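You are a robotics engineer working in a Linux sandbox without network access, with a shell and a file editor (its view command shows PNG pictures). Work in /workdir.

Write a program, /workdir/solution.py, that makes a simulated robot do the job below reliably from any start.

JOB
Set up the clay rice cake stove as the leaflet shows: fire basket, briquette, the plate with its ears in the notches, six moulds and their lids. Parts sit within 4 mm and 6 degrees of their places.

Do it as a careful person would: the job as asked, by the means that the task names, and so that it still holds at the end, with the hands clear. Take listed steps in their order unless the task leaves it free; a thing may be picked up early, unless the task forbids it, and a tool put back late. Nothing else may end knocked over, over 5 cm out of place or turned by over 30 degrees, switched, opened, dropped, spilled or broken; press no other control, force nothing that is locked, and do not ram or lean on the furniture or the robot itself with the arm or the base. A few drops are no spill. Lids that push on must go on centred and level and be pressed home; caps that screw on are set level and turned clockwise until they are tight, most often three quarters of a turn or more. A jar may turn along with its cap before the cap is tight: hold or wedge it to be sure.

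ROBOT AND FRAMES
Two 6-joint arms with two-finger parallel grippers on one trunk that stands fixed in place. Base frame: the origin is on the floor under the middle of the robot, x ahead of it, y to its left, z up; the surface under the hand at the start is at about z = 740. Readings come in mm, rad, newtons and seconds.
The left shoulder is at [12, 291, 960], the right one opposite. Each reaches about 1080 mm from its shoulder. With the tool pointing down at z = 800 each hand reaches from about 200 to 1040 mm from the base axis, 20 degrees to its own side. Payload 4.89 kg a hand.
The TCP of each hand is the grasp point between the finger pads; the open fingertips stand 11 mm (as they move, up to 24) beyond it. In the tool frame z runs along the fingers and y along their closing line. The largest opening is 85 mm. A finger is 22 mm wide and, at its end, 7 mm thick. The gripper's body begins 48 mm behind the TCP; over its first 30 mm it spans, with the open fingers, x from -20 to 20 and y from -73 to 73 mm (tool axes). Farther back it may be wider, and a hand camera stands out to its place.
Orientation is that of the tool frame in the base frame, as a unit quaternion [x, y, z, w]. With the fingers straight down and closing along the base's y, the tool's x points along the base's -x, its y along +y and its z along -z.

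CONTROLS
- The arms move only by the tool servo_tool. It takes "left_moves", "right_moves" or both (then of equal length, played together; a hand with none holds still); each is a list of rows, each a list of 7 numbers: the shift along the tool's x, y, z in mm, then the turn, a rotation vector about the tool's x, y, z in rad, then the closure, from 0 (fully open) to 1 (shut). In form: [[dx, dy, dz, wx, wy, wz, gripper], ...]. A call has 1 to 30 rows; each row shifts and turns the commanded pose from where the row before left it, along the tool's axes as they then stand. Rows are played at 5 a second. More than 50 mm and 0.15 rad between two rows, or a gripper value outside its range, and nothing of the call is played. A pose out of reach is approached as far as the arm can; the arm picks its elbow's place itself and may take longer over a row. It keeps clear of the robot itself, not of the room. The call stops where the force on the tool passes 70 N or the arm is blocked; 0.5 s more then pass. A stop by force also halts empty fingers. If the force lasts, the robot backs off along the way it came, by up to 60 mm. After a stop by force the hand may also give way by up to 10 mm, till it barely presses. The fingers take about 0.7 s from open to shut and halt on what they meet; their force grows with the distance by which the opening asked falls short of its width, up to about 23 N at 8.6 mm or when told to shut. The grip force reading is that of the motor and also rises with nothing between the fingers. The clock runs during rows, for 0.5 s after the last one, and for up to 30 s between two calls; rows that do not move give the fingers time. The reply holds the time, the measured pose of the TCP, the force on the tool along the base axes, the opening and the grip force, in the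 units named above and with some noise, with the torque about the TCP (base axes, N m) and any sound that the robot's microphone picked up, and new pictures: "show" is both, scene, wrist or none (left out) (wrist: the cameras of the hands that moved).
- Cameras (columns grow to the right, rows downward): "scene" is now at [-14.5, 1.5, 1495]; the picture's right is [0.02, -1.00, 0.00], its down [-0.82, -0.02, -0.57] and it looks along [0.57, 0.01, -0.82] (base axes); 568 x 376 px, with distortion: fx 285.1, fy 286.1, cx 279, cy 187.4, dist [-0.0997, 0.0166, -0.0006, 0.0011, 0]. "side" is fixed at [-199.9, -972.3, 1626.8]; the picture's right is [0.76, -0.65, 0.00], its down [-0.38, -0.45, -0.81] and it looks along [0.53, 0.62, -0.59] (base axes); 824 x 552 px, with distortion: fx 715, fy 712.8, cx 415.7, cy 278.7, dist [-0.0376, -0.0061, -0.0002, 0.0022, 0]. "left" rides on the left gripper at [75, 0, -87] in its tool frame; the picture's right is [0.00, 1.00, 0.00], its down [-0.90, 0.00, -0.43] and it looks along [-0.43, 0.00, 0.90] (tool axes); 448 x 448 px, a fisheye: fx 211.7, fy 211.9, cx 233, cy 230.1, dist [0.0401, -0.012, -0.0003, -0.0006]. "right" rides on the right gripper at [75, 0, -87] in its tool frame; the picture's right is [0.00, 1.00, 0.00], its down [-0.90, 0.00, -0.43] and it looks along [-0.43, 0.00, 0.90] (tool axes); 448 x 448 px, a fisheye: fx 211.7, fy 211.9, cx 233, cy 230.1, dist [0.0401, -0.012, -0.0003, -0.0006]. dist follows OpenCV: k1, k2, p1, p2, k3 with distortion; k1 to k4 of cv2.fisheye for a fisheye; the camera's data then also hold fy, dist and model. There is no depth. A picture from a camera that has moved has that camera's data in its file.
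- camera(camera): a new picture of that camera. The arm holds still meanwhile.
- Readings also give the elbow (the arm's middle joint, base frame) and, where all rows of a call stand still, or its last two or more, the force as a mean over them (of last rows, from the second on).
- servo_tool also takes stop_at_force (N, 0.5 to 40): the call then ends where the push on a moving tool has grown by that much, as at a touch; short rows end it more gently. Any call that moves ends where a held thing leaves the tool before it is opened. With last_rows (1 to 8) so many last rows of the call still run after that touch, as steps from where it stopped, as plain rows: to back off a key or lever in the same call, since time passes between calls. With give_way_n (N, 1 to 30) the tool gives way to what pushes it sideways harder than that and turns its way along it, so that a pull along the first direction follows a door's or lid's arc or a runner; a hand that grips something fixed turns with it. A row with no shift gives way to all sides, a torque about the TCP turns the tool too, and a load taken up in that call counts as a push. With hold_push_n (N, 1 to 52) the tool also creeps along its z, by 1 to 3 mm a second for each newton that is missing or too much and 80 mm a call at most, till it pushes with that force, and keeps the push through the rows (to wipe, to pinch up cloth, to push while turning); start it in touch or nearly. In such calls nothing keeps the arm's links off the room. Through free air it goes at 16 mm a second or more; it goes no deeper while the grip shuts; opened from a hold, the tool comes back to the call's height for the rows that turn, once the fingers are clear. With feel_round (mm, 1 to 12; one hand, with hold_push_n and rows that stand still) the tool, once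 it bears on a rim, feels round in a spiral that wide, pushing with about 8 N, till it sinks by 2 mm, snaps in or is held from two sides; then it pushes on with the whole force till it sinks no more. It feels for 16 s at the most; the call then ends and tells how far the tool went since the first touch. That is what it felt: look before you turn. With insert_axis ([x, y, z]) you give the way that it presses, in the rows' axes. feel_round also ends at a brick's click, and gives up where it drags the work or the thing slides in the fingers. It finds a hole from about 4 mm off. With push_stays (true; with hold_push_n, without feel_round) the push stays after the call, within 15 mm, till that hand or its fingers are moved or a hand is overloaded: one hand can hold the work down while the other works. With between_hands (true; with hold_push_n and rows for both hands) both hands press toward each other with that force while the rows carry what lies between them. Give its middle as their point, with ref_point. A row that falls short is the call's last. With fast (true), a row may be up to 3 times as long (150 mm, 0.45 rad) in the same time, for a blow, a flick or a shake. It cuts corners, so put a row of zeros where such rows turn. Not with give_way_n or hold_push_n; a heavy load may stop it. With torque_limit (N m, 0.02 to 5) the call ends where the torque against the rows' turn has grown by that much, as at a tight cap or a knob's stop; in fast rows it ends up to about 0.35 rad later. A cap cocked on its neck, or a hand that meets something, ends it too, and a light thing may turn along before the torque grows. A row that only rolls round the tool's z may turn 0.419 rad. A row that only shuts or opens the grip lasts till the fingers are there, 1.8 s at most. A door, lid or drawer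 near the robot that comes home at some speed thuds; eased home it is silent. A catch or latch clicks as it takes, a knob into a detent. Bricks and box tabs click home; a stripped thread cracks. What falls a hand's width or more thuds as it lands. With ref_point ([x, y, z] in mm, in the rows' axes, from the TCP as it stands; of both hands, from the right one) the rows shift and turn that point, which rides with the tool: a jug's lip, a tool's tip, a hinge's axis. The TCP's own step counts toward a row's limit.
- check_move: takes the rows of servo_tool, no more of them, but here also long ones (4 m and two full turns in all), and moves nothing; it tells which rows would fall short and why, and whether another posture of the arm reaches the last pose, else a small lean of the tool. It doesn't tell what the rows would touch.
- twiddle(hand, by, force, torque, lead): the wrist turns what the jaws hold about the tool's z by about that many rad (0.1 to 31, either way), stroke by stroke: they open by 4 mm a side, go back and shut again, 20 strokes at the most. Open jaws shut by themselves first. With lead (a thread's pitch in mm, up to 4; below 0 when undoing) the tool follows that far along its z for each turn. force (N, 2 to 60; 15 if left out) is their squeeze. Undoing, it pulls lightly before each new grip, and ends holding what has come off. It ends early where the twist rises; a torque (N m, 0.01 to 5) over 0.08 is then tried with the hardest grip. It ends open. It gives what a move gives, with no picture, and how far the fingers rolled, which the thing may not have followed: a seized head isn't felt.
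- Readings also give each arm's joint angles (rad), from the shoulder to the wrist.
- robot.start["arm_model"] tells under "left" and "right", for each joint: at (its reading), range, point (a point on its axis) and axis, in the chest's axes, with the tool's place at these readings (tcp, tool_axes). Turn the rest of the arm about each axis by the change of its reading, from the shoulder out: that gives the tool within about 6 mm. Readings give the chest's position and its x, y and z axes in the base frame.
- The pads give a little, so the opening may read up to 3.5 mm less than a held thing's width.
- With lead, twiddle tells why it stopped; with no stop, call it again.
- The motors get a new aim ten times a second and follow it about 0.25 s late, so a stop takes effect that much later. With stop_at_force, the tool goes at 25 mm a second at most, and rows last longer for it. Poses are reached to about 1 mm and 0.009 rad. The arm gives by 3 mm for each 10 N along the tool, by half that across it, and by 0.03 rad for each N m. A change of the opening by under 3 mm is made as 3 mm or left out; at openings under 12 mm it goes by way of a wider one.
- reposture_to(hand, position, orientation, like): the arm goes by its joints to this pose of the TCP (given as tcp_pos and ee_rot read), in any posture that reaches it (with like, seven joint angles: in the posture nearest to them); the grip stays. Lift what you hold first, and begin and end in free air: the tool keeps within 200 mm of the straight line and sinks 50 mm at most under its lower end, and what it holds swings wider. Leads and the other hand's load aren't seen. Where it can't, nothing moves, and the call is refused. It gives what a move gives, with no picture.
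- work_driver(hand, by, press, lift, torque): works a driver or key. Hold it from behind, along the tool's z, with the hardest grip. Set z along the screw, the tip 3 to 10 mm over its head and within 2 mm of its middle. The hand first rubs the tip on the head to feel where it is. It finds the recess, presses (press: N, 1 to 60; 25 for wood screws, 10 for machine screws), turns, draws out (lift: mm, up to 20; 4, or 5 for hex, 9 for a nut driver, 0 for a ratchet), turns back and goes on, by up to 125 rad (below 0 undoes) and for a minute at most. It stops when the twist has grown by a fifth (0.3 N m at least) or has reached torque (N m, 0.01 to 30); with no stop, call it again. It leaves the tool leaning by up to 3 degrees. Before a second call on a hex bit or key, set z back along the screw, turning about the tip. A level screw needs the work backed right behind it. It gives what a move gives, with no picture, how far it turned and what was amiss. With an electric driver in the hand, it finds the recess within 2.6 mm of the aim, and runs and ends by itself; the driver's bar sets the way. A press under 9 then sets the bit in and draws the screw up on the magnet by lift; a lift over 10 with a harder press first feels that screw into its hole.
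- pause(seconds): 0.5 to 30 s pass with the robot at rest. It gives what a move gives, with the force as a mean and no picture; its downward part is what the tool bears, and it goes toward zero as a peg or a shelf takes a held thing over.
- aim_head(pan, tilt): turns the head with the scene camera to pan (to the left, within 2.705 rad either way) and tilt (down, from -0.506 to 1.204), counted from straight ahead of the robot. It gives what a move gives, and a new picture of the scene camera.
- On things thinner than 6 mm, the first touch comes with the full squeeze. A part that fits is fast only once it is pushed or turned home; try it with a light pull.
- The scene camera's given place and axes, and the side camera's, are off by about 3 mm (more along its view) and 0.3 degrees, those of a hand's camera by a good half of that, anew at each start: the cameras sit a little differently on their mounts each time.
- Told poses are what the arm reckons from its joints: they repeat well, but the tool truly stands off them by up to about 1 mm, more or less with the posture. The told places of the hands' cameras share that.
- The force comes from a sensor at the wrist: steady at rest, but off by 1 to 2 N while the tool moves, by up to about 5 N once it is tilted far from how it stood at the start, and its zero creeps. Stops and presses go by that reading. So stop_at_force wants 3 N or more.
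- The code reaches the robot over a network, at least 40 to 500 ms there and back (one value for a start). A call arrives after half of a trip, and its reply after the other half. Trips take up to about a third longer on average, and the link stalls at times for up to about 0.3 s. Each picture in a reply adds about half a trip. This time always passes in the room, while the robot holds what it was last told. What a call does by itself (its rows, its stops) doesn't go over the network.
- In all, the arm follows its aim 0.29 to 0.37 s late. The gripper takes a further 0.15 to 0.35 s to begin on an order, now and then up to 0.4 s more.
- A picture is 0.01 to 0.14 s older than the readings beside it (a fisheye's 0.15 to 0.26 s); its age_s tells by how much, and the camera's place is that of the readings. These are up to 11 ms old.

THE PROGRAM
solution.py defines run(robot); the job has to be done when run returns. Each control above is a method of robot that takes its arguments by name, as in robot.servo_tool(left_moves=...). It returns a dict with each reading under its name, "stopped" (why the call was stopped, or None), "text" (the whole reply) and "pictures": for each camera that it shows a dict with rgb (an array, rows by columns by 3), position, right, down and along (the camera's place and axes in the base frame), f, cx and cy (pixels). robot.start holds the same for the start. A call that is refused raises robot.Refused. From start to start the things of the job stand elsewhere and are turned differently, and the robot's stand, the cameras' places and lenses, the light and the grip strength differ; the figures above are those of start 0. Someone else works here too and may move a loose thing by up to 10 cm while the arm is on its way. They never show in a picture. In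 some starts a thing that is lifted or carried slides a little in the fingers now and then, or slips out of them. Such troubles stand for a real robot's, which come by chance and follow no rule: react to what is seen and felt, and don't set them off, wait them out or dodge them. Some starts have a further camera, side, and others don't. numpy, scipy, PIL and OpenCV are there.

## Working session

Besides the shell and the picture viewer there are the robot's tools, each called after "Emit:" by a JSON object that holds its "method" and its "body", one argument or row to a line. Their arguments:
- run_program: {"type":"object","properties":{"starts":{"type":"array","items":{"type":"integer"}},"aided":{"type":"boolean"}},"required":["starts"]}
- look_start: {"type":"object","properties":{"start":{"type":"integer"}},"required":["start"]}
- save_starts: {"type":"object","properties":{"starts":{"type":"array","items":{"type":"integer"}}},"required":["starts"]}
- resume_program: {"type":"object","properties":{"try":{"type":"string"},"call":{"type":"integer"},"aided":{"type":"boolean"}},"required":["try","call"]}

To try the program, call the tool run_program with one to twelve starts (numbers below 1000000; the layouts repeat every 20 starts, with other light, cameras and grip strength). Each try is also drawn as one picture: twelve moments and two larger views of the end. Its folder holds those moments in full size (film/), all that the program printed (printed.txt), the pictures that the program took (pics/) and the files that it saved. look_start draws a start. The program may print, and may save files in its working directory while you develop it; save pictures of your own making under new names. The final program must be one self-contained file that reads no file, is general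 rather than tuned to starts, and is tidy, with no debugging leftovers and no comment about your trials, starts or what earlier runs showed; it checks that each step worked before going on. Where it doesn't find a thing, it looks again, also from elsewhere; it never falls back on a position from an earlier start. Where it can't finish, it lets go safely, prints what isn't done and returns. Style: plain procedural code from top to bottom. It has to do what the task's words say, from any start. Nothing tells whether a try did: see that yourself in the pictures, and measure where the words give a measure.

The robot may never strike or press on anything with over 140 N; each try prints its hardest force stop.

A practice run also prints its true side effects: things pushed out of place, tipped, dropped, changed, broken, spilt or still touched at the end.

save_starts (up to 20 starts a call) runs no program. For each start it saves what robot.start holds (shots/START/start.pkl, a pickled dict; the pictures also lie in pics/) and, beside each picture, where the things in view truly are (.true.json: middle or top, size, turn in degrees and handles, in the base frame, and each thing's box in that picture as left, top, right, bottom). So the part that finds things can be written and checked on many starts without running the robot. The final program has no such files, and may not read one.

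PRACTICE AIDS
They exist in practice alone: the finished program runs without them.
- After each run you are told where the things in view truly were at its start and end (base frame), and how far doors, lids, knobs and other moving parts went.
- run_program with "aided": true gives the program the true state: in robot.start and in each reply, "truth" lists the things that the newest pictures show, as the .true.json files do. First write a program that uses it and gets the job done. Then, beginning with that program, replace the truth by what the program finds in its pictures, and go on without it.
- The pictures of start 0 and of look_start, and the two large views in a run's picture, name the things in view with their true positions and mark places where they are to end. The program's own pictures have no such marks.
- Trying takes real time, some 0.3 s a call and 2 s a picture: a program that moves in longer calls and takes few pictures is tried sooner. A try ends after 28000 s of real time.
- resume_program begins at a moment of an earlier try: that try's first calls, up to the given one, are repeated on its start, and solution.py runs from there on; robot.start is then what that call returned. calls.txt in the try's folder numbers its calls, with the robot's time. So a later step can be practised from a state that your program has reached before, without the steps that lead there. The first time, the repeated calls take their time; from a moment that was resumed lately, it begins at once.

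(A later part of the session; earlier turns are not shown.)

```bash
cd /workdir && cat src/a_geo.py src/b_see.py
```

```text
"""Set up the clay rice cake stove: fire basket, briquette, plate, six moulds, six lids.

Every part is found in the cameras' pictures by its colours and located by fitting its outline.
The left arm builds the stove, the right arm sets the moulds and lids. Each part is looked at
before it is gripped, in the hand, and in its place; one that is lost or sits badly is taken again.
Lengths are in mm, angles in degrees, poses are 4 x 4 matrices in the base frame.
"""
import collections
import functools

import cv2
import numpy as np
from scipy import ndimage
from scipy.spatial.transform import Rotation

TABLE = 740.0
WOOD, CLAY, BROWN, BLACK, PALE = range(5)

# Half sections of the parts: radius, height over the foot, colour of the face up to the next corner.
SECTIONS = {
    "brazier": [(0, 0, CLAY), (92, 0, CLAY), (96, 30, CLAY), (125.6, 116, CLAY), (124.2, 118, CLAY),
                (114, 118, CLAY), (113.4, 103, BROWN), (102, 103, BROWN), (75, 67.5, BROWN), (45.5, 44, BROWN),
                (29.6, 44, BROWN), (29.6, 10, BROWN), (0, 10, BROWN)],
    "basket": [(0, 0, BLACK), (42, 0, BLACK), (48.5, 34, BLACK), (47.2, 34, BLACK), (40.9, 4, BLACK),
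               (0, 4, BLACK)],
    "briquette": [(0, 0, BLACK), (28.4, 0, BLACK), (28.4, 44, BLACK), (0, 44, BLACK)],
    "plate": [(0, 0, BROWN), (15.2, 0, BROWN), (15.2, 49, BROWN), (13, 51, BROWN), (0, 51, BROWN)],
    "mould": [(0, 0, CLAY), (17.5, 0, CLAY), (22.5, 8, CLAY), (23, 17, CLAY), (28.3, 17, CLAY), (28.7, 29.3, CLAY),
              (24.1, 30, BROWN), (19, 14, BROWN), (14, 5, BROWN), (0, 4, BROWN)],
    "lid": [(0, 0, CLAY), (20, 0, CLAY), (21.5, 6, CLAY), (28.1, 8.3, CLAY), (7, 16, CLAY), (8.2, 20, CLAY),
            (8.2, 33, CLAY), (6.5, 35, CLAY), (0, 35, CLAY)],
}
CREASES = {"brazier": [10], "basket": [3, 4], "briquette": [2]}
PLATE_RADIUS, PLATE_THICK, EAR_REACH, EAR_HALF = 111.5, 10.0, 133.4, 15.0
HOLE_RADIUS, HOLE_RING = 25.3, 72.2
NOTCH_HALF, LEDGE = 17.5, 103.0
GRID = 0.25


class Stuck(Exception):
    """The job can't go on."""


# ---------------------------------------------------------------- poses

def shift(x=0.0, y=0.0, z=0.0):
    pose = np.eye(4)
    pose[:3, 3] = x, y, z
    return pose


def turn(x=0.0, y=0.0, z=0.0):
    """A turn by a rotation vector in degrees."""
    pose = np.eye(4)
    pose[:3, :3] = Rotation.from_rotvec([x, y, z], degrees=True).as_matrix()
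    return pose


def invert(pose):
    return np.linalg.inv(pose)


def apply(pose, points):
    return np.asarray(points, float) @ pose[:3, :3].T + pose[:3, 3]


def unit(vectors):
    return vectors / (np.linalg.norm(vectors, axis=-1, keepdims=True) + 1e-12)


def tilt_of(pose):
    return np.degrees(np.arccos(np.clip(pose[2, 2], -1, 1)))


def yaw_of(pose):
    """The turn about the vertical that is left when the tilt is taken out."""
    return np.degrees(np.arctan2(pose[1, 0] - pose[0, 1], pose[0, 0] + pose[1, 1]))


def apart(a, b):
    """Level distance between two poses."""
    return np.hypot(*(a[:2, 3] - b[:2, 3]))


def circle(radius, z, count, x=0.0, y=0.0):
    """Points of a level circle and their tangents, six numbers to a row."""
    a = (np.arange(count) + 0.5) * 2 * np.pi / count
    return np.c_[x + radius * np.cos(a), y + radius * np.sin(a), np.full(count, z), -np.sin(a), np.cos(a), 0 * a]


def line(start, end, count):
    start, end = np.array(start, float), np.array(end, float)
    along = (np.arange(count)[:, None] + 0.5) / count
    return np.c_[start + along * (end - start), np.tile(unit(end - start), (count, 1))]


# ---------------------------------------------------------------- shapes of the parts

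def hole_centres():
    """The plate's six holes in its own frame, whose x runs through the ears."""
    a = np.radians(30 + 60 * np.arange(6))
    return np.c_[HOLE_RING * np.cos(a), HOLE_RING * np.sin(a)]


def build_shape(kind):
    """A part's table of signed distances and colours, and the curves that may show as edges."""
    section = np.array(SECTIONS[kind], float)
    radius, height = section[:, :2].max(0)
    cells = np.stack(np.meshgrid(np.arange(0, radius + 30, GRID), np.arange(-30, height + 30, GRID),
                                 indexing="ij"), -1)
    nearest = np.full(cells.shape[:2], 1e9)
    colour = np.zeros(cells.shape[:2], int)
    inside = np.zeros(cells.shape[:2], bool)
    for a, b in zip(section[:-1], section[1:]):
        side, offset = b[:2] - a[:2], cells - a[:2]
        gap = np.linalg.norm(offset - np.clip(offset @ side / (side @ side), 0, 1)[..., None] * side, axis=-1)
        colour[gap < nearest] = a[2]
        nearest = np.minimum(nearest, gap)
        if side[1]:
            spans = (a[1] > cells[..., 1]) != (b[1] > cells[..., 1])
            inside ^= spans & (offset[..., 0] < offset[..., 1] * side[0] / side[1])
    curves = [circle(r, z, int(np.clip(2 * r, 16, 120))) for r, z, _ in section if r > 0]
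    creases = []
    if kind == "plate":
        for z, into in ((0, curves), (PLATE_THICK, creases)):
            into.append(circle(PLATE_RADIUS, z, 120))
            into += [circle(HOLE_RADIUS, z, 32, x, y) for x, y in hole_centres()]
            for s in (-1, 1):
                into.append(line((s * EAR_REACH, -EAR_HALF, z), (s * EAR_REACH, EAR_HALF, z), 8))
                into += [line((s * 112, y, z), (s * EAR_REACH, y, z), 8) for y in (-EAR_HALF, EAR_HALF)]
        radius = EAR_REACH
    if kind == "brazier":
        creases += [line((s * 115, y, 118), (s * 122, y, 118), 8) for s in (-1, 1) for y in (-NOTCH_HALF, NOTCH_HALF)]
    creases += [circle(*section[corner, :2], 60) for corner in CREASES.get(kind, ())]
    return {"distance": np.where(inside, -nearest, nearest), "colour": colour, "section": section,
            "curves": np.vstack(curves), "creases": np.vstack(creases + [np.zeros((0, 6))]),
            "radius": radius, "height": height, "size": np.hypot(radius, height / 2) + 1}


SHAPES = {kind: build_shape(kind) for kind in SECTIONS}


def distance_to(kind, points):
    """Signed distance from points in a part's frame to its surface, and the colour there."""
    shape = SHAPES[kind]
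    x, y, z = np.abs(points[:, 0]), np.abs(points[:, 1]), points[:, 2]
    r = np.hypot(x, y)
    i = np.minimum(r / GRID + 0.5, shape["colour"].shape[0] - 1).astype(int)
    j = np.clip((z + 30) / GRID + 0.5, 0, shape["colour"].shape[1] - 1).astype(int)
    beyond = np.hypot(r - i * GRID, z + 30 - j * GRID)
    gap = shape["distance"][i, j]
    gap = np.where(beyond > GRID, np.hypot(gap, beyond), gap)
    if kind == "brazier":
        gap = np.maximum(gap, np.minimum(NOTCH_HALF - y, z - LEDGE))
    if kind == "plate":
        flat = np.minimum(r - PLATE_RADIUS, np.maximum(x - EAR_REACH, y - EAR_HALF))
        for hx, hy in hole_centres()[:2]:
            flat = np.maximum(flat, HOLE_RADIUS - np.hypot(x - hx, y - hy))
        gap = np.minimum(gap, np.maximum(flat, np.abs(z - PLATE_THICK / 2) - PLATE_THICK / 2))
    return gap, shape["colour"][i, j]


def trace(kind, eye, directions):
    """Cast rays in a part's frame: the depth of each hit (inf for a miss) and its colour (-1)."""
    shape = SHAPES[kind]
    middle = np.array([0, 0, shape["height"] / 2]) - eye
    mid_depth = directions @ middle
    chord = shape["size"] ** 2 - (middle @ middle - mid_depth ** 2)
    half = np.sqrt(np.maximum(chord, 0))
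    depth, end = np.maximum(mid_depth - half, 0), mid_depth + half
    colour = np.full(len(directions), -1)
    live = np.flatnonzero(chord > 0)
    for _ in range(90):
        if not len(live):
            break
        gap, met = distance_to(kind, eye + directions[live] * depth[live, None])
        hit = gap < 0.02
        colour[live[hit]] = met[hit]
        depth[live] += np.where(hit, 0, np.maximum(gap, 0.3))
        live = live[~hit & (depth[live] < end[live])]
    return np.where(colour >= 0, depth, np.inf), colour


def render(parts, eye, directions):
    """Cast rays at several parts: the depth and colour of each ray's first hit."""
    depth, colour = np.full(len(directions), np.inf), np.full(len(directions), -1)
    for part in parts:
        back = invert(part["pose"])
        met_depth, met = trace(part["kind"], apply(back, eye), directions @ back[:3, :3].T)
        colour, depth = np.where(met_depth < depth, met, colour), np.minimum(depth, met_depth)
    return depth, colour


def flanks(kind, eye):
    """Points where a round part's smooth faces turn away from the eye, with their tangents."""
    rows = [np.zeros(6)]
    section = SHAPES[kind]["section"]
    for a, b in zip(section[:-1, :2], section[1:, :2]):
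        dr, dz = b - a
        if abs(dz) < 4:
            continue
        count = int(np.ceil(np.hypot(dr, dz) / 4))
        for r, z in a + (np.arange(count)[:, None] + 0.5) / count * (b - a):
            cosine = (r - dr / dz * (z - eye[2])) / (np.hypot(eye[0], eye[1]) + 1e-9)
            if abs(cosine) < 1:
                for phi in np.arctan2(eye[1], eye[0]) + np.arccos(cosine) * np.array([-1, 1]):
                    rows.append([r * np.cos(phi), r * np.sin(phi), z, dr * np.cos(phi), dr * np.sin(phi), dz])
    return np.array(rows)[1:]


def outline(kind, eye):
    """A part's edges as seen from an eye in its frame.

    Gives the points, the way across each edge, and the colours on the near and far side (-1: none).
    """
    shape = SHAPES[kind]
    rows = np.vstack([shape["creases"], shape["curves"], flanks(kind, eye)])
    points, sight = rows[:, :3], rows[:, :3] - eye
    across = unit(np.cross(rows[:, 3:], sight))
    depth, colour = trace(kind, eye, unit(np.vstack([sight - 0.4 * across, sight + 0.4 * across])))
    depth = np.minimum(depth.reshape(2, -1), 1e6) - np.linalg.norm(sight, axis=1)
    colour = colour.reshape(2, -1)
    swap = depth[1] < depth[0]
    near, far = np.where(swap, colour[::-1], colour)
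    crease = np.arange(len(rows)) < len(shape["creases"])
    seen = (depth.min(0) > -5) & (depth.min(0) < 2) & (crease | (near != far))
    return points[seen], np.where(swap[:, None], -across, across)[seen], near[seen], far[seen]


# ---------------------------------------------------------------- shape of the hand

def tip_reach(opening):
    """How far the fingertips stand beyond the TCP."""
    return float(np.interp(opening, [0, 17, 29, 42, 59, 72, 85], [23.6, 23.9, 23.4, 21.9, 18.9, 15.5, 10.5]))


def hand_boxes(opening):
    """The fingers, their links, the body and the camera, as boxes (x, y and z ranges) in the tool frame."""
    g, t = opening / 2, tip_reach(opening)
    half = [(11, g, g + 7.5, t - 12, t), (11, g, g + 13, t - 30, t - 12), (14, g, g + 26, t - 45, t - 30),
            (20, max(g - 12, 0), g + 34, -48, t - 45), (20, 0, 25, -95, -48), (20, 25, max(g + 32, 63), -95, -48),
            (38, 0, 20, -140, -70), (38, 20, 45, -140, -70)]
    boxes = [(-x, x, s * y0, s * y1, z0, z1) for x, y0, y1, z0, z1 in half for s in (-1, 1)]
    return boxes + [(38, 95, -22, 22, -125, -72)]


def box_points(box, spacing):
    """Points on the faces of a box."""
    axes = [np.linspace(a, b, int(np.ceil(abs(b - a) / spacing)) + 1) for a, b in np.reshape(box, (3, 2))]
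    points = np.stack(np.meshgrid(*axes, indexing="ij"), -1).reshape(-1, 3)
    return points[(points == box[0::2]).any(1) | (points == box[1::2]).any(1)]


# ---------------------------------------------------------------- pictures

CAMERA = shift(75, 0, -87) @ turn(y=-25.6) @ turn(z=90)  # a hand's camera in the tool frame


def to_pixels(view, local):
    """Pixels of points given in a camera's frame."""
    x, y, z = local[..., 0], local[..., 1], local[..., 2]
    k = view["dist"]
    if view["model"] == "fisheye":
        r = np.hypot(x, y) + 1e-9
        angle = np.minimum(np.arctan2(r, z), 1.5)
        scale = angle * np.polyval([k[3], k[2], k[1], k[0], 1], angle ** 2) / r
        u, v = x * scale, y * scale
    else:
        a, b = np.clip(x / np.maximum(z, 1), -1.6, 1.6), np.clip(y / np.maximum(z, 1), -1.6, 1.6)
        r2 = a * a + b * b
        scale = np.polyval([k[4], k[1], k[0], 1], r2)
        u = a * scale + 2 * k[2] * a * b + k[3] * (r2 + 2 * a * a)
        v = b * scale + k[2] * (r2 + 2 * b * b) + 2 * k[3] * a * b
    return np.stack([view["cx"] + view["f"] * u, view["cy"] + view["fy"] * v], -1)


def project(view, points):
    return to_pixels(view, apply(invert(view["pose"]), points))


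def sight_lines(view, pixels):
    """Directions in the base frame through pixels of a hand camera."""
    u, v = (pixels[:, 0] - view["cx"]) / view["f"], (pixels[:, 1] - view["cy"]) / view["fy"]
    k, bent = view["dist"], np.hypot(u, v) + 1e-9
    angle = bent
    for _ in range(6):
        angle = bent / np.polyval([k[3], k[2], k[1], k[0], 1], angle ** 2)
    return np.c_[u / bent * np.sin(angle), v / bent * np.sin(angle), np.cos(angle)] @ view["pose"][:3, :3].T


def sample(image, pixels):
    pixels = pixels.astype(np.float32)
    return cv2.remap(image, pixels[..., 0], pixels[..., 1], cv2.INTER_LINEAR)


def classify(rgb):
    """How much each pixel looks like wood, clay, dark clay, black or something pale.

    Brightness and hue are taken relative to the table top, which cancels exposure and colour cast.
    """
    logs = np.log(cv2.GaussianBlur(rgb, (0, 0), 0.7) + 4)
    tones = np.dstack([logs[..., 1], logs[..., 0] - logs[..., 1], logs[..., 1] - logs[..., 2]])
    woody = (tones[..., 0] > 4.2) & (np.abs(tones[..., 1] - 0.21) < 0.13) & (tones[..., 2] > 0.28)
    tones -= np.median(tones[woody], 0) if woody.sum() > 300 else np.array([5.0, 0.21, 0.45])
    ranges = np.array([[(-0.9, 0.4), (-0.04, 0.05), (-0.07, 0.2)], [(-1.6, -0.1), (0.18, 0.5), (-0.11, 0.3)],
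                       [(-2.6, -0.7), (0.04, 0.16), (-0.35, -0.2)], [(-3.5, -0.6), (-0.3, -0.1), (-0.55, -0.25)],
                       [(-0.35, 1.0), (-0.9, -0.14), (-0.9, -0.28)]], np.float32)
    excess = np.maximum(ranges[..., 0] - tones[:, :, None], 0) + np.maximum(tones[:, :, None] - ranges[..., 1], 0)
    misfit = ((excess / np.float32([0.2, 0.045, 0.07])) ** 2).sum(-1)
    odds = np.exp(-0.5 * (misfit - misfit.min(-1, keepdims=True)))
    return [np.ascontiguousarray(c) for c in np.moveaxis(odds / odds.sum(-1, keepdims=True), -1, 0)]


def make_view(picture, opening=None, mount=np.eye(4)):
    """A picture with its camera's pose, its colour classes and a mask of what the hand does not hide."""
    view = {key: picture[key] for key in ("f", "fy", "cx", "cy", "dist", "model")}
    pose = np.eye(4)
    pose[:3, :3] = Rotation.from_matrix(np.c_[picture["right"], picture["down"], picture["along"]]).as_matrix()
    pose[:3, 3] = picture["position"]
    view["pose"] = pose @ mount
    view["rgb"] = picture["rgb"].astype(np.float32)
    view["colours"] = classify(view["rgb"])
    clear = np.ones(view["rgb"].shape[:2], np.uint8)
    if opening is not None:
        rows, columns = np.indices(clear.shape)
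        clear[np.hypot(columns - view["cx"], rows - view["cy"]) > 1.12 * view["f"]] = 0
        for box in hand_boxes(opening)[:-1]:
            corners = to_pixels(view, apply(invert(CAMERA @ mount), box_points(box, 12)))
< truncated lines 329-369 >
...(contrast) * likely * sample(view["clear"], rays)[:, 4:-4]
    peak = (change[:, 1:-1] >= change[:, :-2]) & (change[:, 1:-1] >= change[:, 2:])
    score = score[:, 1:-1] * peak * np.exp(-0.5 * (steps[5:-5] / (1.2 * reach)) ** 2)
    best, index = score.argmax(1), np.arange(len(points))
    before, at, after = (change[index, best + k] for k in range(3))
    offset = steps[best + 5] + 0.25 * np.clip((after - before) / (2 * at - before - after + 1e-6), -1, 1)
    sure = np.clip(contrast[index, best + 1] / 0.15, 0, 1) * np.clip(score[index, best] / 0.1, 0, 1)
    return points[keep], normals[keep], (pixels + offset[:, None] * normals)[keep], sure[keep]


def nudge(values):
    return shift(*values[:3]) @ turn(*values[3:])


def fit(kind, pose, views, freedom, others=(), reaches=(10, 6, 4, 2.5, 2), frame=None, mount_freedom=None):
    """Refine a part's pose so that its edges meet those in the pictures.

    freedom holds how far the pose may be off (three shifts, three turns) in frame, by default the
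    part's own. With mount_freedom the error of the camera's mount is solved for as well.
    Gives the pose, the share of its edges that were found, and the mount's error.
    """
    frame = pose @ shift(z=SHAPES[kind]["height"] / 2) if frame is None else frame
    local = invert(frame) @ pose
    sigma = np.array([*freedom, *(mount_freedom or [])], float)
    values = np.zeros(len(sigma))

    def unpack(v):
        return frame @ nudge(v[:6]) @ local, nudge(v[6:]) if mount_freedom else np.eye(4)

    def misses(v):
        part, mount = unpack(v)
        return np.concatenate([((to_pixels(view, apply(invert(view["pose"] @ mount) @ part, points)) - found)
                                * normals).sum(1) for view, (points, normals, found, _) in zip(views, matches)])

    for reach in reaches:
        part, mount = unpack(values)
        matches = [match_edges(dict(view, pose=view["pose"] @ mount), kind, part, others, reach) for view in views]
        sure = np.concatenate([m[3] for m in matches])
        if len(sure) < 12:
            return pose, 0.0, np.eye(4)
        miss = misses(values)
        slopes = np.stack([(misses(values + 0.01 * e) - miss) / 0.01 for e in np.eye(len(values))], 1)
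        step = np.zeros(len(values))
        for scale in np.array([1, 0.6, 0.4, 0.3, 0.25, 0.25]) * reach:
            weight = sure / (1 + ((miss + slopes @ step) / scale) ** 2) ** 2
            normal = slopes.T @ (slopes * weight[:, None]) + np.diag(sigma ** -2)
            step = -np.linalg.solve(normal, slopes.T @ (weight * miss) + values / sigma ** 2)
        values = values + step
    part, mount = unpack(values)
    return part, float(np.mean(sure * np.exp(-0.5 * misses(values) ** 2))), mount


def colour_match(view, kind, pose, others=()):
    """How well a picture's colours fill a part's outline and end at it, and how much of the part is in sight."""
    eye, shape = view["pose"][:3, 3], SHAPES[kind]
    middle = apply(pose, [0, 0, shape["height"] / 2])
    sight = unit(middle - eye)
    across = unit(np.cross(sight, [0.6, 0.8, 0]))
    grid = np.mgrid[-1:1:36j, -1:1:36j].reshape(2, -1).T * shape["size"] * 1.4
    directions = unit(middle + grid @ [across, np.cross(sight, across)] - eye)
    depth, colour = render([{"kind": kind, "pose": pose}], eye, directions)
    inside = colour >= 0
    steps = ndimage.distance_transform_edt(~inside.reshape(36, 36)).ravel()
    pixels = project(view, eye + 100 * directions)[None]
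    clear, blocked = sample(view["clear"], pixels)[0] > 0.99, render(others, eye, directions)[0]
    seen = inside & clear & (blocked > depth)
    if not seen.any():
        return 0.0, 0.0
    filled = np.stack([sample(cv2.dilate(c, None), pixels)[0] for c in view["colours"]])[colour[seen], seen]
    around = (steps > 1.5) & (steps < 4) & clear & np.isinf(blocked)
    spilt = sum(sample(view["colours"][c], pixels)[0][around].sum() for c in set(colour[seen])) / (around.sum() + 5)
    return float(filled.mean() - max(spilt - 0.15, 0)), seen.sum() / inside.sum()


# ---------------------------------------------------------------- finding parts

# How a standing part looks from above: the height of its face, and rings on it with their colours.
FACES = {
    "brazier": (118, [(0, 95, [BROWN]), (115, 124, [CLAY])]),
    "plate": (10, [(0, 42, [BROWN]), (99, 109, [BROWN]), (118, 130, [WOOD, CLAY, BLACK, PALE])]),
    "basket": (22, [(0, 30, [BLACK]), (34, 45, [BLACK]), (52, 62, [WOOD, CLAY, BROWN])]),
    "briquette": (23, [(0, 18, [BLACK]), (18, 28, [BLACK]), (36, 46, [WOOD, CLAY, BROWN])]),
    "mould": (30, [(0, 20, [BROWN]), (24, 29, [CLAY]), (33, 40, [WOOD])]),
    "lid": (8, [(0, 16, [CLAY]), (16, 26, [CLAY]), (32, 39, [WOOD])]),
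}
# The least share of its edges, of its colours and of its outline that has to show.
PROOF = {"brazier": (0.52, 0.7, 0.6), "plate": (0.65, 0.78, 0.6), "basket": (0.52, 0.76, 0.8),
         "briquette": (0.73, 0.65, 0.8), "mould": (0.52, 0.7, 0.8), "lid": (0.55, 0.93, 0.8)}


def level_grid(middle, reach, step, z):
    across = np.arange(-reach, reach + 0.1, step)
    return np.stack(np.meshgrid(middle[0] + across, middle[1] + across, [z], indexing="ij"), -1)[:, :, 0]


def likely_spots(view, kind, reach):
    """Places on the table where a picture has the colours of a standing part, the best first."""
    height, rings = FACES[kind]
    step = 5.0 if kind in ("brazier", "plate") else 2.5
    grid = level_grid(view["pose"][:3, 3], reach + 130, step, TABLE + height)
    pixels = project(view, grid)
    clear = sample(view["clear"], pixels)
    score = np.ones(clear.shape, np.float32)
    for inner, outer, colours in rings:
        radius = np.linalg.norm(level_grid((0, 0), step * np.ceil(outer / step), step, 0), axis=-1)
        ring = ((radius >= inner) & (radius <= outer)).astype(np.float32)
        shown = cv2.filter2D(clear, -1, ring / ring.sum())
        found = cv2.filter2D(sample(sum(view["colours"][c] for c in colours), pixels) * clear, -1, ring / ring.sum())
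        score *= found / np.maximum(shown, 0.6)
    peaks = (score == ndimage.maximum_filter(score, int(SHAPES[kind]["radius"] / step) * 2 + 1)) & (score > 0.15)
    peaks &= np.linalg.norm(grid[..., :2] - view["pose"][:2, 3], axis=-1) < reach
    return grid[peaks][np.argsort(-score[peaks])][:10, :2]


def best_yaw(views, kind, pose):
    """The turn of a standing plate or brazier that suits its ears or notches best."""
    if kind == "plate":
        colour = BROWN
        marks = [(x, y, PLATE_THICK, 1) for x in (-126, -118, 118, 126) for y in (-10, 0, 10)]
        marks += [(x + dx, y + dy, 5, -0.5) for x, y in hole_centres() for dx, dy in circle(14, 0, 6)[:, :2]]
    else:
        colour = CLAY
        marks = [(x, side * y, 118, weight) for x in (-122, -119, 119, 122) for side in (-1, 1)
                 for y, weight in ((4, -1), (13, -1), (22, 1), (28, 1))]
    marks, yaws = np.array(marks, float), np.arange(-90, 90, 1.0)
    points = np.stack([apply(pose @ turn(z=yaw), marks[:, :3]) for yaw in yaws])
    score = 0
    for view in views:
        pixels = project(view, points)
        score += ((sample(view["colours"][colour], pixels) - 0.7) * sample(view["clear"], pixels)) @ marks[:, 3]
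    return yaws[score.argmax()]


def new_part(kind, pose):
    """seat: where it belongs, once it sits there; views: the pictures that showed it lying askew."""
    return {"kind": kind, "pose": pose, "seat": None, "views": [], "range": np.inf, "failures": 0}


def overlap(a, b):
    """Whether two parts would take up the same room on the table."""
    return apart(a["pose"], b["pose"]) < sum(min(SHAPES[part["kind"]]["radius"], 92) for part in (a, b)) - 8


def standing_parts(view, kinds, others=(), expected=()):
    """The parts that a picture plainly shows standing on the table, the surest first."""
    found, reach = [], min(1.35 * (view["pose"][2, 3] - TABLE), 1000)
    for kind in kinds:
        large = kind in ("plate", "brazier")
        spots = [part["pose"][:2, 3] for part in expected if part["kind"] == kind]
        for spot in spots + list(likely_spots(view, kind, reach)):
            pose = shift(*spot, TABLE)
            if any(overlap(new_part(kind, pose), other) for other in others):
                continue
            if large:
                pose = pose @ turn(z=best_yaw([view], kind, pose))
            pose, support, _ = fit(kind, pose, [view], LEVEL, others)
            colours, shown = colour_match(view, kind, pose, others)
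            if np.all(np.greater((support, colours, shown), PROOF[kind])):
                part = new_part(kind, shift(*pose[:2, 3], TABLE) @ turn(z=yaw_of(pose) * large))
                part["range"] = np.linalg.norm(pose[:3, 3] - view["pose"][:3, 3])
                found.append((support * colours ** 2, part))
    kept = []
    for _, part in sorted(found, key=lambda entry: -entry[0]):
        if not any(overlap(part, other) for other in kept):
            kept.append(part)
    return kept


def bare(view, part, others):
    """Whether a picture shows the bare table where a part should stand."""
    eye = view["pose"][:3, 3]
    points = apply(part["pose"], circle(0.3 * SHAPES[part["kind"]]["radius"], FACES[part["kind"]][0], 12)[:, :3])
    pixels = project(view, points)[None]
    seen = (sample(view["clear"], pixels)[0] > 0.99) & np.isinf(render(others, eye, unit(points - eye))[0])
    return seen.sum() > 8 and sample(view["colours"][WOOD], pixels)[0][seen].mean() > 0.8


def odd_spots(views, kind, known, ground, middle, reach):
    """Places in space where the pictures show a part's colours that no known part accounts for."""
    grid = level_grid(middle, reach, 5.0, 0)
    heights = TABLE + np.arange(10, 200, 10)
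    scores = np.zeros((len(views), len(heights)) + grid.shape[:2], np.float32)
    for score, view in zip(scores, views):
        rows, columns = np.indices(view["clear"].shape)[:, ::2, ::2]
        expected = render(known, view["pose"][:3, 3], sight_lines(view, np.c_[columns.ravel(), rows.ravel()]))[1]
        odd = sum(view["colours"][c][::2, ::2] * ~ndimage.binary_dilation(expected.reshape(rows.shape) == c, iterations=2)
                  for c in {int(c) for c in SHAPES[kind]["section"][:, 2]}) * view["clear"][::2, ::2]
        for level, z in zip(score, heights):
            level[:] = ndimage.gaussian_filter(sample(odd, project(view, grid + [0, 0, z]) / 2),
                                               SHAPES[kind]["radius"] / 12)
    ranked = np.sort(scores, 0)
    score = ranked[-2] + 0.5 * ranked[-3:].mean(0)
    points = grid + np.c_[0 * heights, 0 * heights, heights][:, None, None]
    score[~ground_at(ground, "top", points) | (ground_at(ground, "room", points) < 5)] = 0
    candidates = score > 0.15
    points, score = points[candidates], score[candidates]
    support = np.min([points[:, 2] - TABLE] + [distance_to(part["kind"], apply(invert(part["pose"]), points))[0]
                                               for part in known], 0)
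    score = score * (support > 3) * (support < SHAPES[kind]["size"])
    spots = []
    while len(spots) < 3 and score.max(initial=0) > 0:
        spots.append(points[score.argmax()])
        score = score * (np.linalg.norm(points - spots[-1], axis=1) > 1.5 * SHAPES[kind]["size"])
    return spots


def rate_pose(kind, pose, views, others, reaches):
    """Fit a part that may lie any way up; gives its pose and how well it agrees with the pictures."""
    pose, support, _ = fit(kind, pose, views, ANY_POSE, others, reaches)
    colours, shown = np.transpose([colour_match(view, kind, pose, others) for view in views])
    points = apply(pose, SHAPES[kind]["curves"][:, :3])
    gap = min([points[:, 2].min() - TABLE] + [distance_to(part["kind"], apply(invert(part["pose"]), points))[0].min()
                                              for part in others])
    return pose, support * (colours @ shown / max(shown.sum(), 1)) ** 2 * np.exp(-0.5 * (gap / 7) ** 2)


def lying_part(kind, spot, views, others):
    """The pose, any way up, that best explains a part near a spot, and how well it does."""
    lower = shift(z=-SHAPES[kind]["height"] / 2)
    if kind == "plate":
        turns = [turn(z=yaw) for yaw in range(0, 180, 10)]
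    else:
        turns = [turn(z=heading) @ turn(y=tilt) for tilt in range(0, 181 if kind in ("mould", "lid") else 91, 30)
                 for heading in np.linspace(0, 360, int(10 * np.sin(np.radians(tilt))) + 1, endpoint=False)]
    rough = [rate_pose(kind, shift(*spot) @ t @ lower, views, others, (14, 9, 5)) for t in turns]
    rough.sort(key=lambda entry: -entry[1])
    return max((rate_pose(kind, pose, views, others, (8, 5, 3, 2, 2)) for pose, _ in rough[:6]),
               key=lambda entry: entry[1])


# ---------------------------------------------------------------- the table top

MAP_MIDDLE, MAP_REACH, MAP_STEP = np.array([600.0, 0.0]), 1100.0, 5.0


def map_ground(views, parts):
    """Where the table top is, and how far each place is from the leaflet and other pale things on it."""
    grid = level_grid(MAP_MIDDLE, MAP_REACH, MAP_STEP, TABLE)
    wood, pale, seen = np.zeros((3,) + grid.shape[:2])
    for view in views:
        pixels = project(view, grid)
        shown = sample(view["clear"], pixels) > 0.99
        shown &= np.linalg.norm(grid[..., :2] - view["pose"][:2, 3], axis=-1) < 2.5 * (view["pose"][2, 3] - TABLE)
        wood = np.maximum(wood, sample(view["colours"][WOOD], pixels) * shown)
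        pale += sample(view["colours"][PALE], pixels) * shown
        seen += shown
    labels, count = ndimage.label(ndimage.binary_opening(wood > 0.7, iterations=3))
    top = filled_hull(labels == 1 + np.bincount(labels.ravel(), minlength=2)[1:].argmax())
    foreign = (pale > 0.3 * seen) & (wood < 0.5) & ndimage.binary_erosion(top, iterations=4)
    for part in parts:
        foreign &= np.linalg.norm(grid[..., :2] - part["pose"][:2, 3], axis=-1) > SHAPES[part["kind"]]["radius"]
    foreign = ndimage.binary_opening(foreign)
    labels, count = ndimage.label(ndimage.binary_dilation(foreign, iterations=3))
    labels *= foreign
    walls = np.zeros_like(top)
    walls[0, 0] = True
    for label in range(1, count + 1):
        if (labels == label).sum() > 15:
            walls |= filled_hull(labels == label)
    return {"top": top, "inland": MAP_STEP * ndimage.distance_transform_edt(top),
            "room": MAP_STEP * (ndimage.distance_transform_edt(~walls) - ndimage.distance_transform_edt(walls))}


def filled_hull(mask):
    filled = np.zeros(mask.shape, np.uint8)
    if mask.any():
        cv2.fillConvexPoly(filled, cv2.convexHull(np.argwhere(mask)[:, ::-1].astype(np.int32)), 1)
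    return filled > 0


def ground_at(ground, layer, points):
    cells = np.clip(np.round((points[..., :2] - MAP_MIDDLE + MAP_REACH) / MAP_STEP), 0, len(ground[layer]) - 1)
    return ground[layer][cells[..., 0].astype(int), cells[..., 1].astype(int)]
```

```bash
cd /workdir && sed -n 72,122p src/b_see.py; cat src/c_move.py
```

```text
    if opening is not None:
        rows, columns = np.indices(clear.shape)
        clear[np.hypot(columns - view["cx"], rows - view["cy"]) > 1.12 * view["f"]] = 0
        for box in hand_boxes(opening)[:-1]:
            corners = to_pixels(view, apply(invert(CAMERA @ mount), box_points(box, 12)))
            cv2.fillConvexPoly(clear, cv2.convexHull(corners.round().astype(np.int32)), 0)
    view["clear"] = cv2.erode(clear, np.ones((5, 5), np.uint8), borderValue=0).astype(np.float32)
    return view


# ---------------------------------------------------------------- locating a part by its edges

# How far a pose may be off: three shifts and three turns.
LEVEL = (20, 20, 0.05, 0.02, 0.02, 20)
NEARLY = (3, 3, 3, 4, 4, 4)
IN_HAND = (2, 0.7, 4, 1.5, 5, 1)
ANY_POSE = (10, 10, 10, 20, 20, 20)
MOUNT = (1.5, 1.5, 2.5, 0.2, 0.2, 0.2)


def match_edges(view, kind, pose, others, reach):
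    """Search across a part's predicted edges for the edges in a picture.

    Gives the part's points, the directions of search, the pixels found and how sure each one is.
    """
    eye = view["pose"][:3, 3]
    points, across, near, far = outline(kind, apply(invert(pose), eye))
    sight = apply(pose, points + 0.5 * across) - eye
    depth, behind = render(others, eye, unit(sight))
    shown = (depth > np.linalg.norm(sight, axis=1) - 3) & ~((near == CLAY) & (far < 0) & (behind == CLAY))
    if not shown.any():
        return np.zeros((0, 3)), np.zeros((0, 2)), np.zeros((0, 2)), np.zeros(0)
    points, across, near, far = points[shown], across[shown], near[shown], np.where(far < 0, behind, far)[shown]
    pixels = project(view, apply(pose, points))
    normals = unit(project(view, apply(pose, points + 0.2 * across)) - pixels)
    steps = np.arange(-reach - 2, reach + 2.1, 0.5)
    rays = pixels[:, None] + steps[:, None] * normals[:, None]
    keep = sample(view["clear"], pixels[:, None] + np.array([-1.5, 1.5])[:, None] * normals[:, None]).min(1) > 0.99
    sideways = normals[:, None, ::-1] * [-1, 1]
    rgb = sum(sample(view["rgb"], rays + s * sideways) for s in (-1, 0, 1)) / 3
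    classes = np.stack([sample(c, rays) for c in view["colours"]])
    own = classes[near, np.arange(len(points))]
    change = np.linalg.norm(rgb[:, 5:-3] - rgb[:, 3:-5], axis=-1)
    contrast = change / (rgb[:, 4:-4].mean(-1) + 25)
    likely = (0.1 + 0.9 * own[:, :-8]) * (1 - 0.75 * own[:, 8:] * (near != far)[:, None])
    score = np.sqrt(contrast) * likely * sample(view["clear"], rays)[:, 4:-4]
    peak = (change[:, 1:-1] >= change[:, :-2]) & (change[:, 1:-1] >= change[:, 2:])
    score = score[:, 1:-1] * peak * np.exp(-0.5 * (steps[5:-5] / (1.2 * reach)) ** 2)
    best, index = score.argmax(1), np.arange(len(points))
    before, at, after = (change[index, best + k] for k in range(3))
    offset = steps[best + 5] + 0.25 * np.clip((after - before) / (2 * at - before - after + 1e-6), -1, 1)

# ---------------------------------------------------------------- moving the arms

DOWN = turn(y=180)  # the tool pointing down
FULL_OPENING = 85.2
WALL_HEIGHT = 280.0


def split(tool):
    """A tool pose as its position, its turn about the vertical and its lean."""
    upright = tool @ DOWN
    yaw = yaw_of(upright)
    return np.r_[tool[:3, 3], yaw, Rotation.from_matrix((turn(z=-yaw) @ upright)[:3, :3]).as_rotvec(degrees=True)]


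def join(values):
    return shift(*values[:3]) @ turn(z=values[3]) @ turn(*values[4:]) @ DOWN


def tool_pose(job, hand):
    pose = shift(*job["reading"][hand + "_tcp_pos"])
    pose[:3, :3] = Rotation.from_quat(job["reading"][hand + "_ee_rot"]).as_matrix()
    return pose


def opening_of(job, hand):
    return job["reading"][hand + "_opening"]


def rows_through(job, hand, poses):
    rows = []
    for before, after in zip([job["aim"][hand]] + poses, poses):
        change = invert(before) @ after
        rows.append([*change[:3, 3].tolist(), *Rotation.from_matrix(change[:3, :3]).as_rotvec().tolist(),
                     1 - job["opening"][hand] / FULL_OPENING])
    return rows


def move(job, hand, goals, step=45.0, **options):
    """Move in straight lines through poses; tells whether the tool got to the last one."""
    poses = []
    for before, after in zip([job["aim"][hand]] + goals, goals):
        a, b = split(before), split(after)
        count = max(np.linalg.norm(b[:3] - a[:3]) / step, (abs(b[3] - a[3]) + np.linalg.norm(b[4:] - a[4:])) / 8)
        poses += [join(values) for values in np.linspace(a, b, int(count) + 2)[1:]]
    if not options:
        poses += [poses[-1]] * 2
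    for first in range(0, len(poses), 30):
        batch = poses[first:first + 30]
        job["reading"] = job["robot"].servo_tool(**{hand + "_moves": rows_through(job, hand, batch)}, **options)
        job["aim"][hand] = batch[-1]
        miss = split(tool_pose(job, hand)) - split(batch[-1])
        if job["reading"]["stopped"] or np.linalg.norm(miss[:3]) > 5 or np.linalg.norm(miss[3:]) > 3:
            job["aim"][hand] = tool_pose(job, hand)
            return False
    return True


def corrected(job, hand, pose):
    """What to aim at to reach a pose close by, given how far the tool now stands off its aim."""
    return shift(*(job["aim"][hand] - tool_pose(job, hand))[:3, 3]) @ pose


def set_fingers(job, hand, opening):
    job["opening"][hand] = opening
    job["reading"] = job["robot"].servo_tool(**{hand + "_moves": rows_through(job, hand, [job["aim"][hand]] * 2)})


def look(job, hand):
    job["reading"] = {**job["reading"], **job["robot"].camera(camera=hand)}
    return make_view(job["reading"]["pictures"][hand], opening_of(job, hand), job["mount"].get(hand, np.eye(4)))


def in_reach(job, hand, poses):
    """Ask the robot whether the arm can go through these poses."""
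    start, first = split(job["aim"][hand]), split(poses[0])
    start[2] = first[2] = max(start[2], first[2] + 20) if np.linalg.norm(start[:2] - first[:2]) < 100 else first[2]
    rows = rows_through(job, hand, [join(values) for values in np.linspace(start, first, 4)[1:]] + poses)
    return "every row is in reach" in job["robot"].check_move(**{hand + "_moves": rows})["text"]


# ---------------------------------------------------------------- room round the hand

def wrist_of(job, hand, tool):
    """Points along the wrist's links, and how hard the pose is for the arm: 0 when easy, inf when out of reach."""
    shoulder = job["shoulder"][hand]
    knuckle = apply(tool, [0, 0, -242])
    x, y = knuckle[:2] - shoulder[:2]
    inward = -np.sign(shoulder[1])
    heading = np.arctan2(y, x) - inward * np.arcsin(min(134 / np.hypot(x, y), 1))
    forward = np.array([np.cos(heading), np.sin(heading), 0])
    sideways = np.cross([0, 0, 1], forward)
    bend = knuckle - 100 * unit(np.cross(tool[:3, 2], sideways))
    links = [apply(tool, [0, 0, -160]), knuckle, bend, bend - 127 * inward * sideways]
    out = (bend - shoulder) @ forward
    spare = min(815 - np.hypot(out, bend[2] - shoulder[2]), out - 125)
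    yaw, lean = split(tool)[3], tilt_of(tool @ DOWN)
    if spare < 0 or lean > 58 or max(abs(yaw), abs(yaw - np.degrees(heading))) > 160:
        return np.zeros((0, 3)), np.inf
    points = np.vstack([np.linspace(a, b, 4) for a, b in zip(links, links[1:])])
    return points, 0.5 * max(35 - spare, 0) + 3 * (yaw / 90) ** 2 + 0.3 * lean


@functools.cache
def hand_points(opening):
    return np.vstack([box_points(box, 4 if box[5] > -10 else 12) for box in hand_boxes(opening)])


def gaps(job, points, parts, horizon):
    """The least distance from points to the leaflet and its like, to the table and to each part, up to a horizon."""
    height = points[:, 2] - TABLE
    found = [np.maximum(ground_at(job["ground"], "room", points), height - WALL_HEIGHT).min(), height.min()]
    for part in parts:
        shape = SHAPES[part["kind"]]
        offsets = points - apply(part["pose"], [0, 0, shape["height"] / 2])
        near = points[np.einsum("ij,ij->i", offsets, offsets) < (shape["size"] + horizon) ** 2]
        if len(near):
            found.append(distance_to(part["kind"], apply(invert(part["pose"]), near))[0].min())
    return np.minimum(found, horizon)


def crowding(job, hand, tool, openings, parts):
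    """How little room the hand has as it comes to a pose along its fingers: inf where it would touch."""
    links, strain = wrist_of(job, hand, tool)
    if np.isinf(strain):
        return np.inf
    points = [hand_points(opening) for opening in openings] + [hand_points(max(openings))[::2] - [0, 0, 25]]
    room = gaps(job, apply(tool, np.vstack(points)), parts, 25)
    room[0] = min(room[0], gaps(job, links, [], 75)[0] - 50)
    if room[1:].min() < 0.5 or gaps(job, links, parts, 55)[1:].min() < 51:
        return np.inf
    return np.sum(3 * np.maximum(8 - room, 0) + 0.2 * (25 - room))


def lift_needed(job, hand, tool, points, margin):
    """How far a pose has to be raised for the hand and what it carries to pass freely."""
    links = wrist_of(job, hand, tool)[0]
    points = apply(tool, points)
    lowest = max(TABLE + job["headroom"] + margin - points[:, 2].min(), 0)
    for lift in np.arange(lowest, lowest + 400, 6):
        if gaps(job, points + [0, 0, lift], job["parts"], margin).min() >= margin:
            if not len(links) or gaps(job, links + [0, 0, lift], job["parts"], 60).min() >= 60:
                break
    return lift


def route(job, hand, goal, load):
    """Poses on a way to the goal that is clear of everything and, with a load, no higher than need be."""
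    start, end = split(job["aim"][hand]), split(goal)
    points = hand_points(round(max(opening_of(job, hand), job["opening"][hand])))[::3]
    if load:
        points = np.vstack([points, apply(load["pose"], SHAPES[load["kind"]]["curves"][:, :3])])
    length = np.linalg.norm(end[:2] - start[:2])
    along = np.linspace(0, 1, 2 * int(max(length / 44, np.abs(end[3:] - start[3:]).max() / 8)) + 3)
    routes = []
    for detour in (0, 70, 140):
        stations = start + along[:, None] * (end - start)
        stations[:, 0] -= detour * np.sin(np.pi * along)
        if load:
            stations[:, 2] = min(start[2], end[2])
        lifts = np.array([lift_needed(job, hand, join(values), points, 16 if load else 35) for values in stations])
        needed = np.where(lifts > 0, stations[:, 2] + lifts, 0)
        height = np.maximum(stations[:, 2], ndimage.maximum_filter1d(needed, 5 if load else 7))
        height[[0, -1]] = np.maximum(height[[0, -1]], (start[2], end[2]))
        height = (height - 1.2 * length * np.abs(along - along[:, None])).max(1)
        stations[:, 2] = np.minimum(np.maximum.accumulate(height), np.maximum.accumulate(height[::-1])[::-1])
        blocked = any(np.isinf(wrist_of(job, hand, join(values))[1]) for values in stations[1:-1])
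        routes.append((stations[:, 2].max() + 0.3 * detour + 1000 * blocked, stations))
        if not blocked and (not load or length < 150 or stations[:, 2].max() < max(start[2], end[2]) + 60):
            break
    stations = min(routes, key=lambda entry: entry[0])[1]
    poses = [join(values) for values in stations[::1 if load else 2]]
    # The arm cuts corners, so it rests for a row above each end of the way.
    rise = [poses[0]] * 2 * bool(stations[0, 2] > start[2] + 1)
    fall = [poses[-1], goal] * bool(stations[-1, 2] > end[2] + 1)
    return rise + poses[1:] + fall


def travel(job, hand, goal, load=None):
    """Go to a pose; tells whether the tool got there. After a bump it draws back upward."""
    if move(job, hand, route(job, hand, goal, load), 35.0 if load else 49.0):
        return True
    if "force" in (job["reading"]["stopped"] or "") or np.linalg.norm(job["reading"][hand + "_contact_force"]) > 15:
        move(job, hand, [shift(z=70) @ job["aim"][hand]], 20.0)
        job["bumps"] += 1
        job["stove moved"] = True
        if job["bumps"] == 3:
            raise Stuck("the hand keeps meeting something in its way")
    return False


def park(job, hand):
    """Move an empty hand out of the way, to its own side."""
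    side = np.sign(job["shoulder"][hand][1])
    middle = job["parts"][0]["pose"][1, 3] if job["parts"] else 0.0
    goal = shift(480, side * max(side * middle + 450, 380), TABLE + 330) @ DOWN
    if np.linalg.norm((job["aim"][hand] - goal)[:3, 3]) > 20:
        job["opening"][hand] = FULL_OPENING
        travel(job, hand, goal)


def use(job, hand):
    job["hand"] = hand
    park(job, "left" if hand == "right" else "right")


def look_down(job, hand, spot, height, yaw=0.0):
    """A picture from above a spot, or from as near to that as the hand can get."""
    tool = shift(*spot[:2], TABLE + height) @ turn(z=yaw) @ shift(x=CAMERA[0, 3]) @ DOWN
    offset = tool[:2, 3] - job["shoulder"][hand][:2]
    tool[:2, 3] += offset * (np.clip(np.linalg.norm(offset), 320, 830) / np.linalg.norm(offset) - 1)
    tool[0, 3] = max(tool[0, 3], 280)
    job["opening"][hand] = FULL_OPENING
    travel(job, hand, shift(z=lift_needed(job, hand, tool, hand_points(FULL_OPENING), 14)) @ tool)
    return look(job, hand)
```

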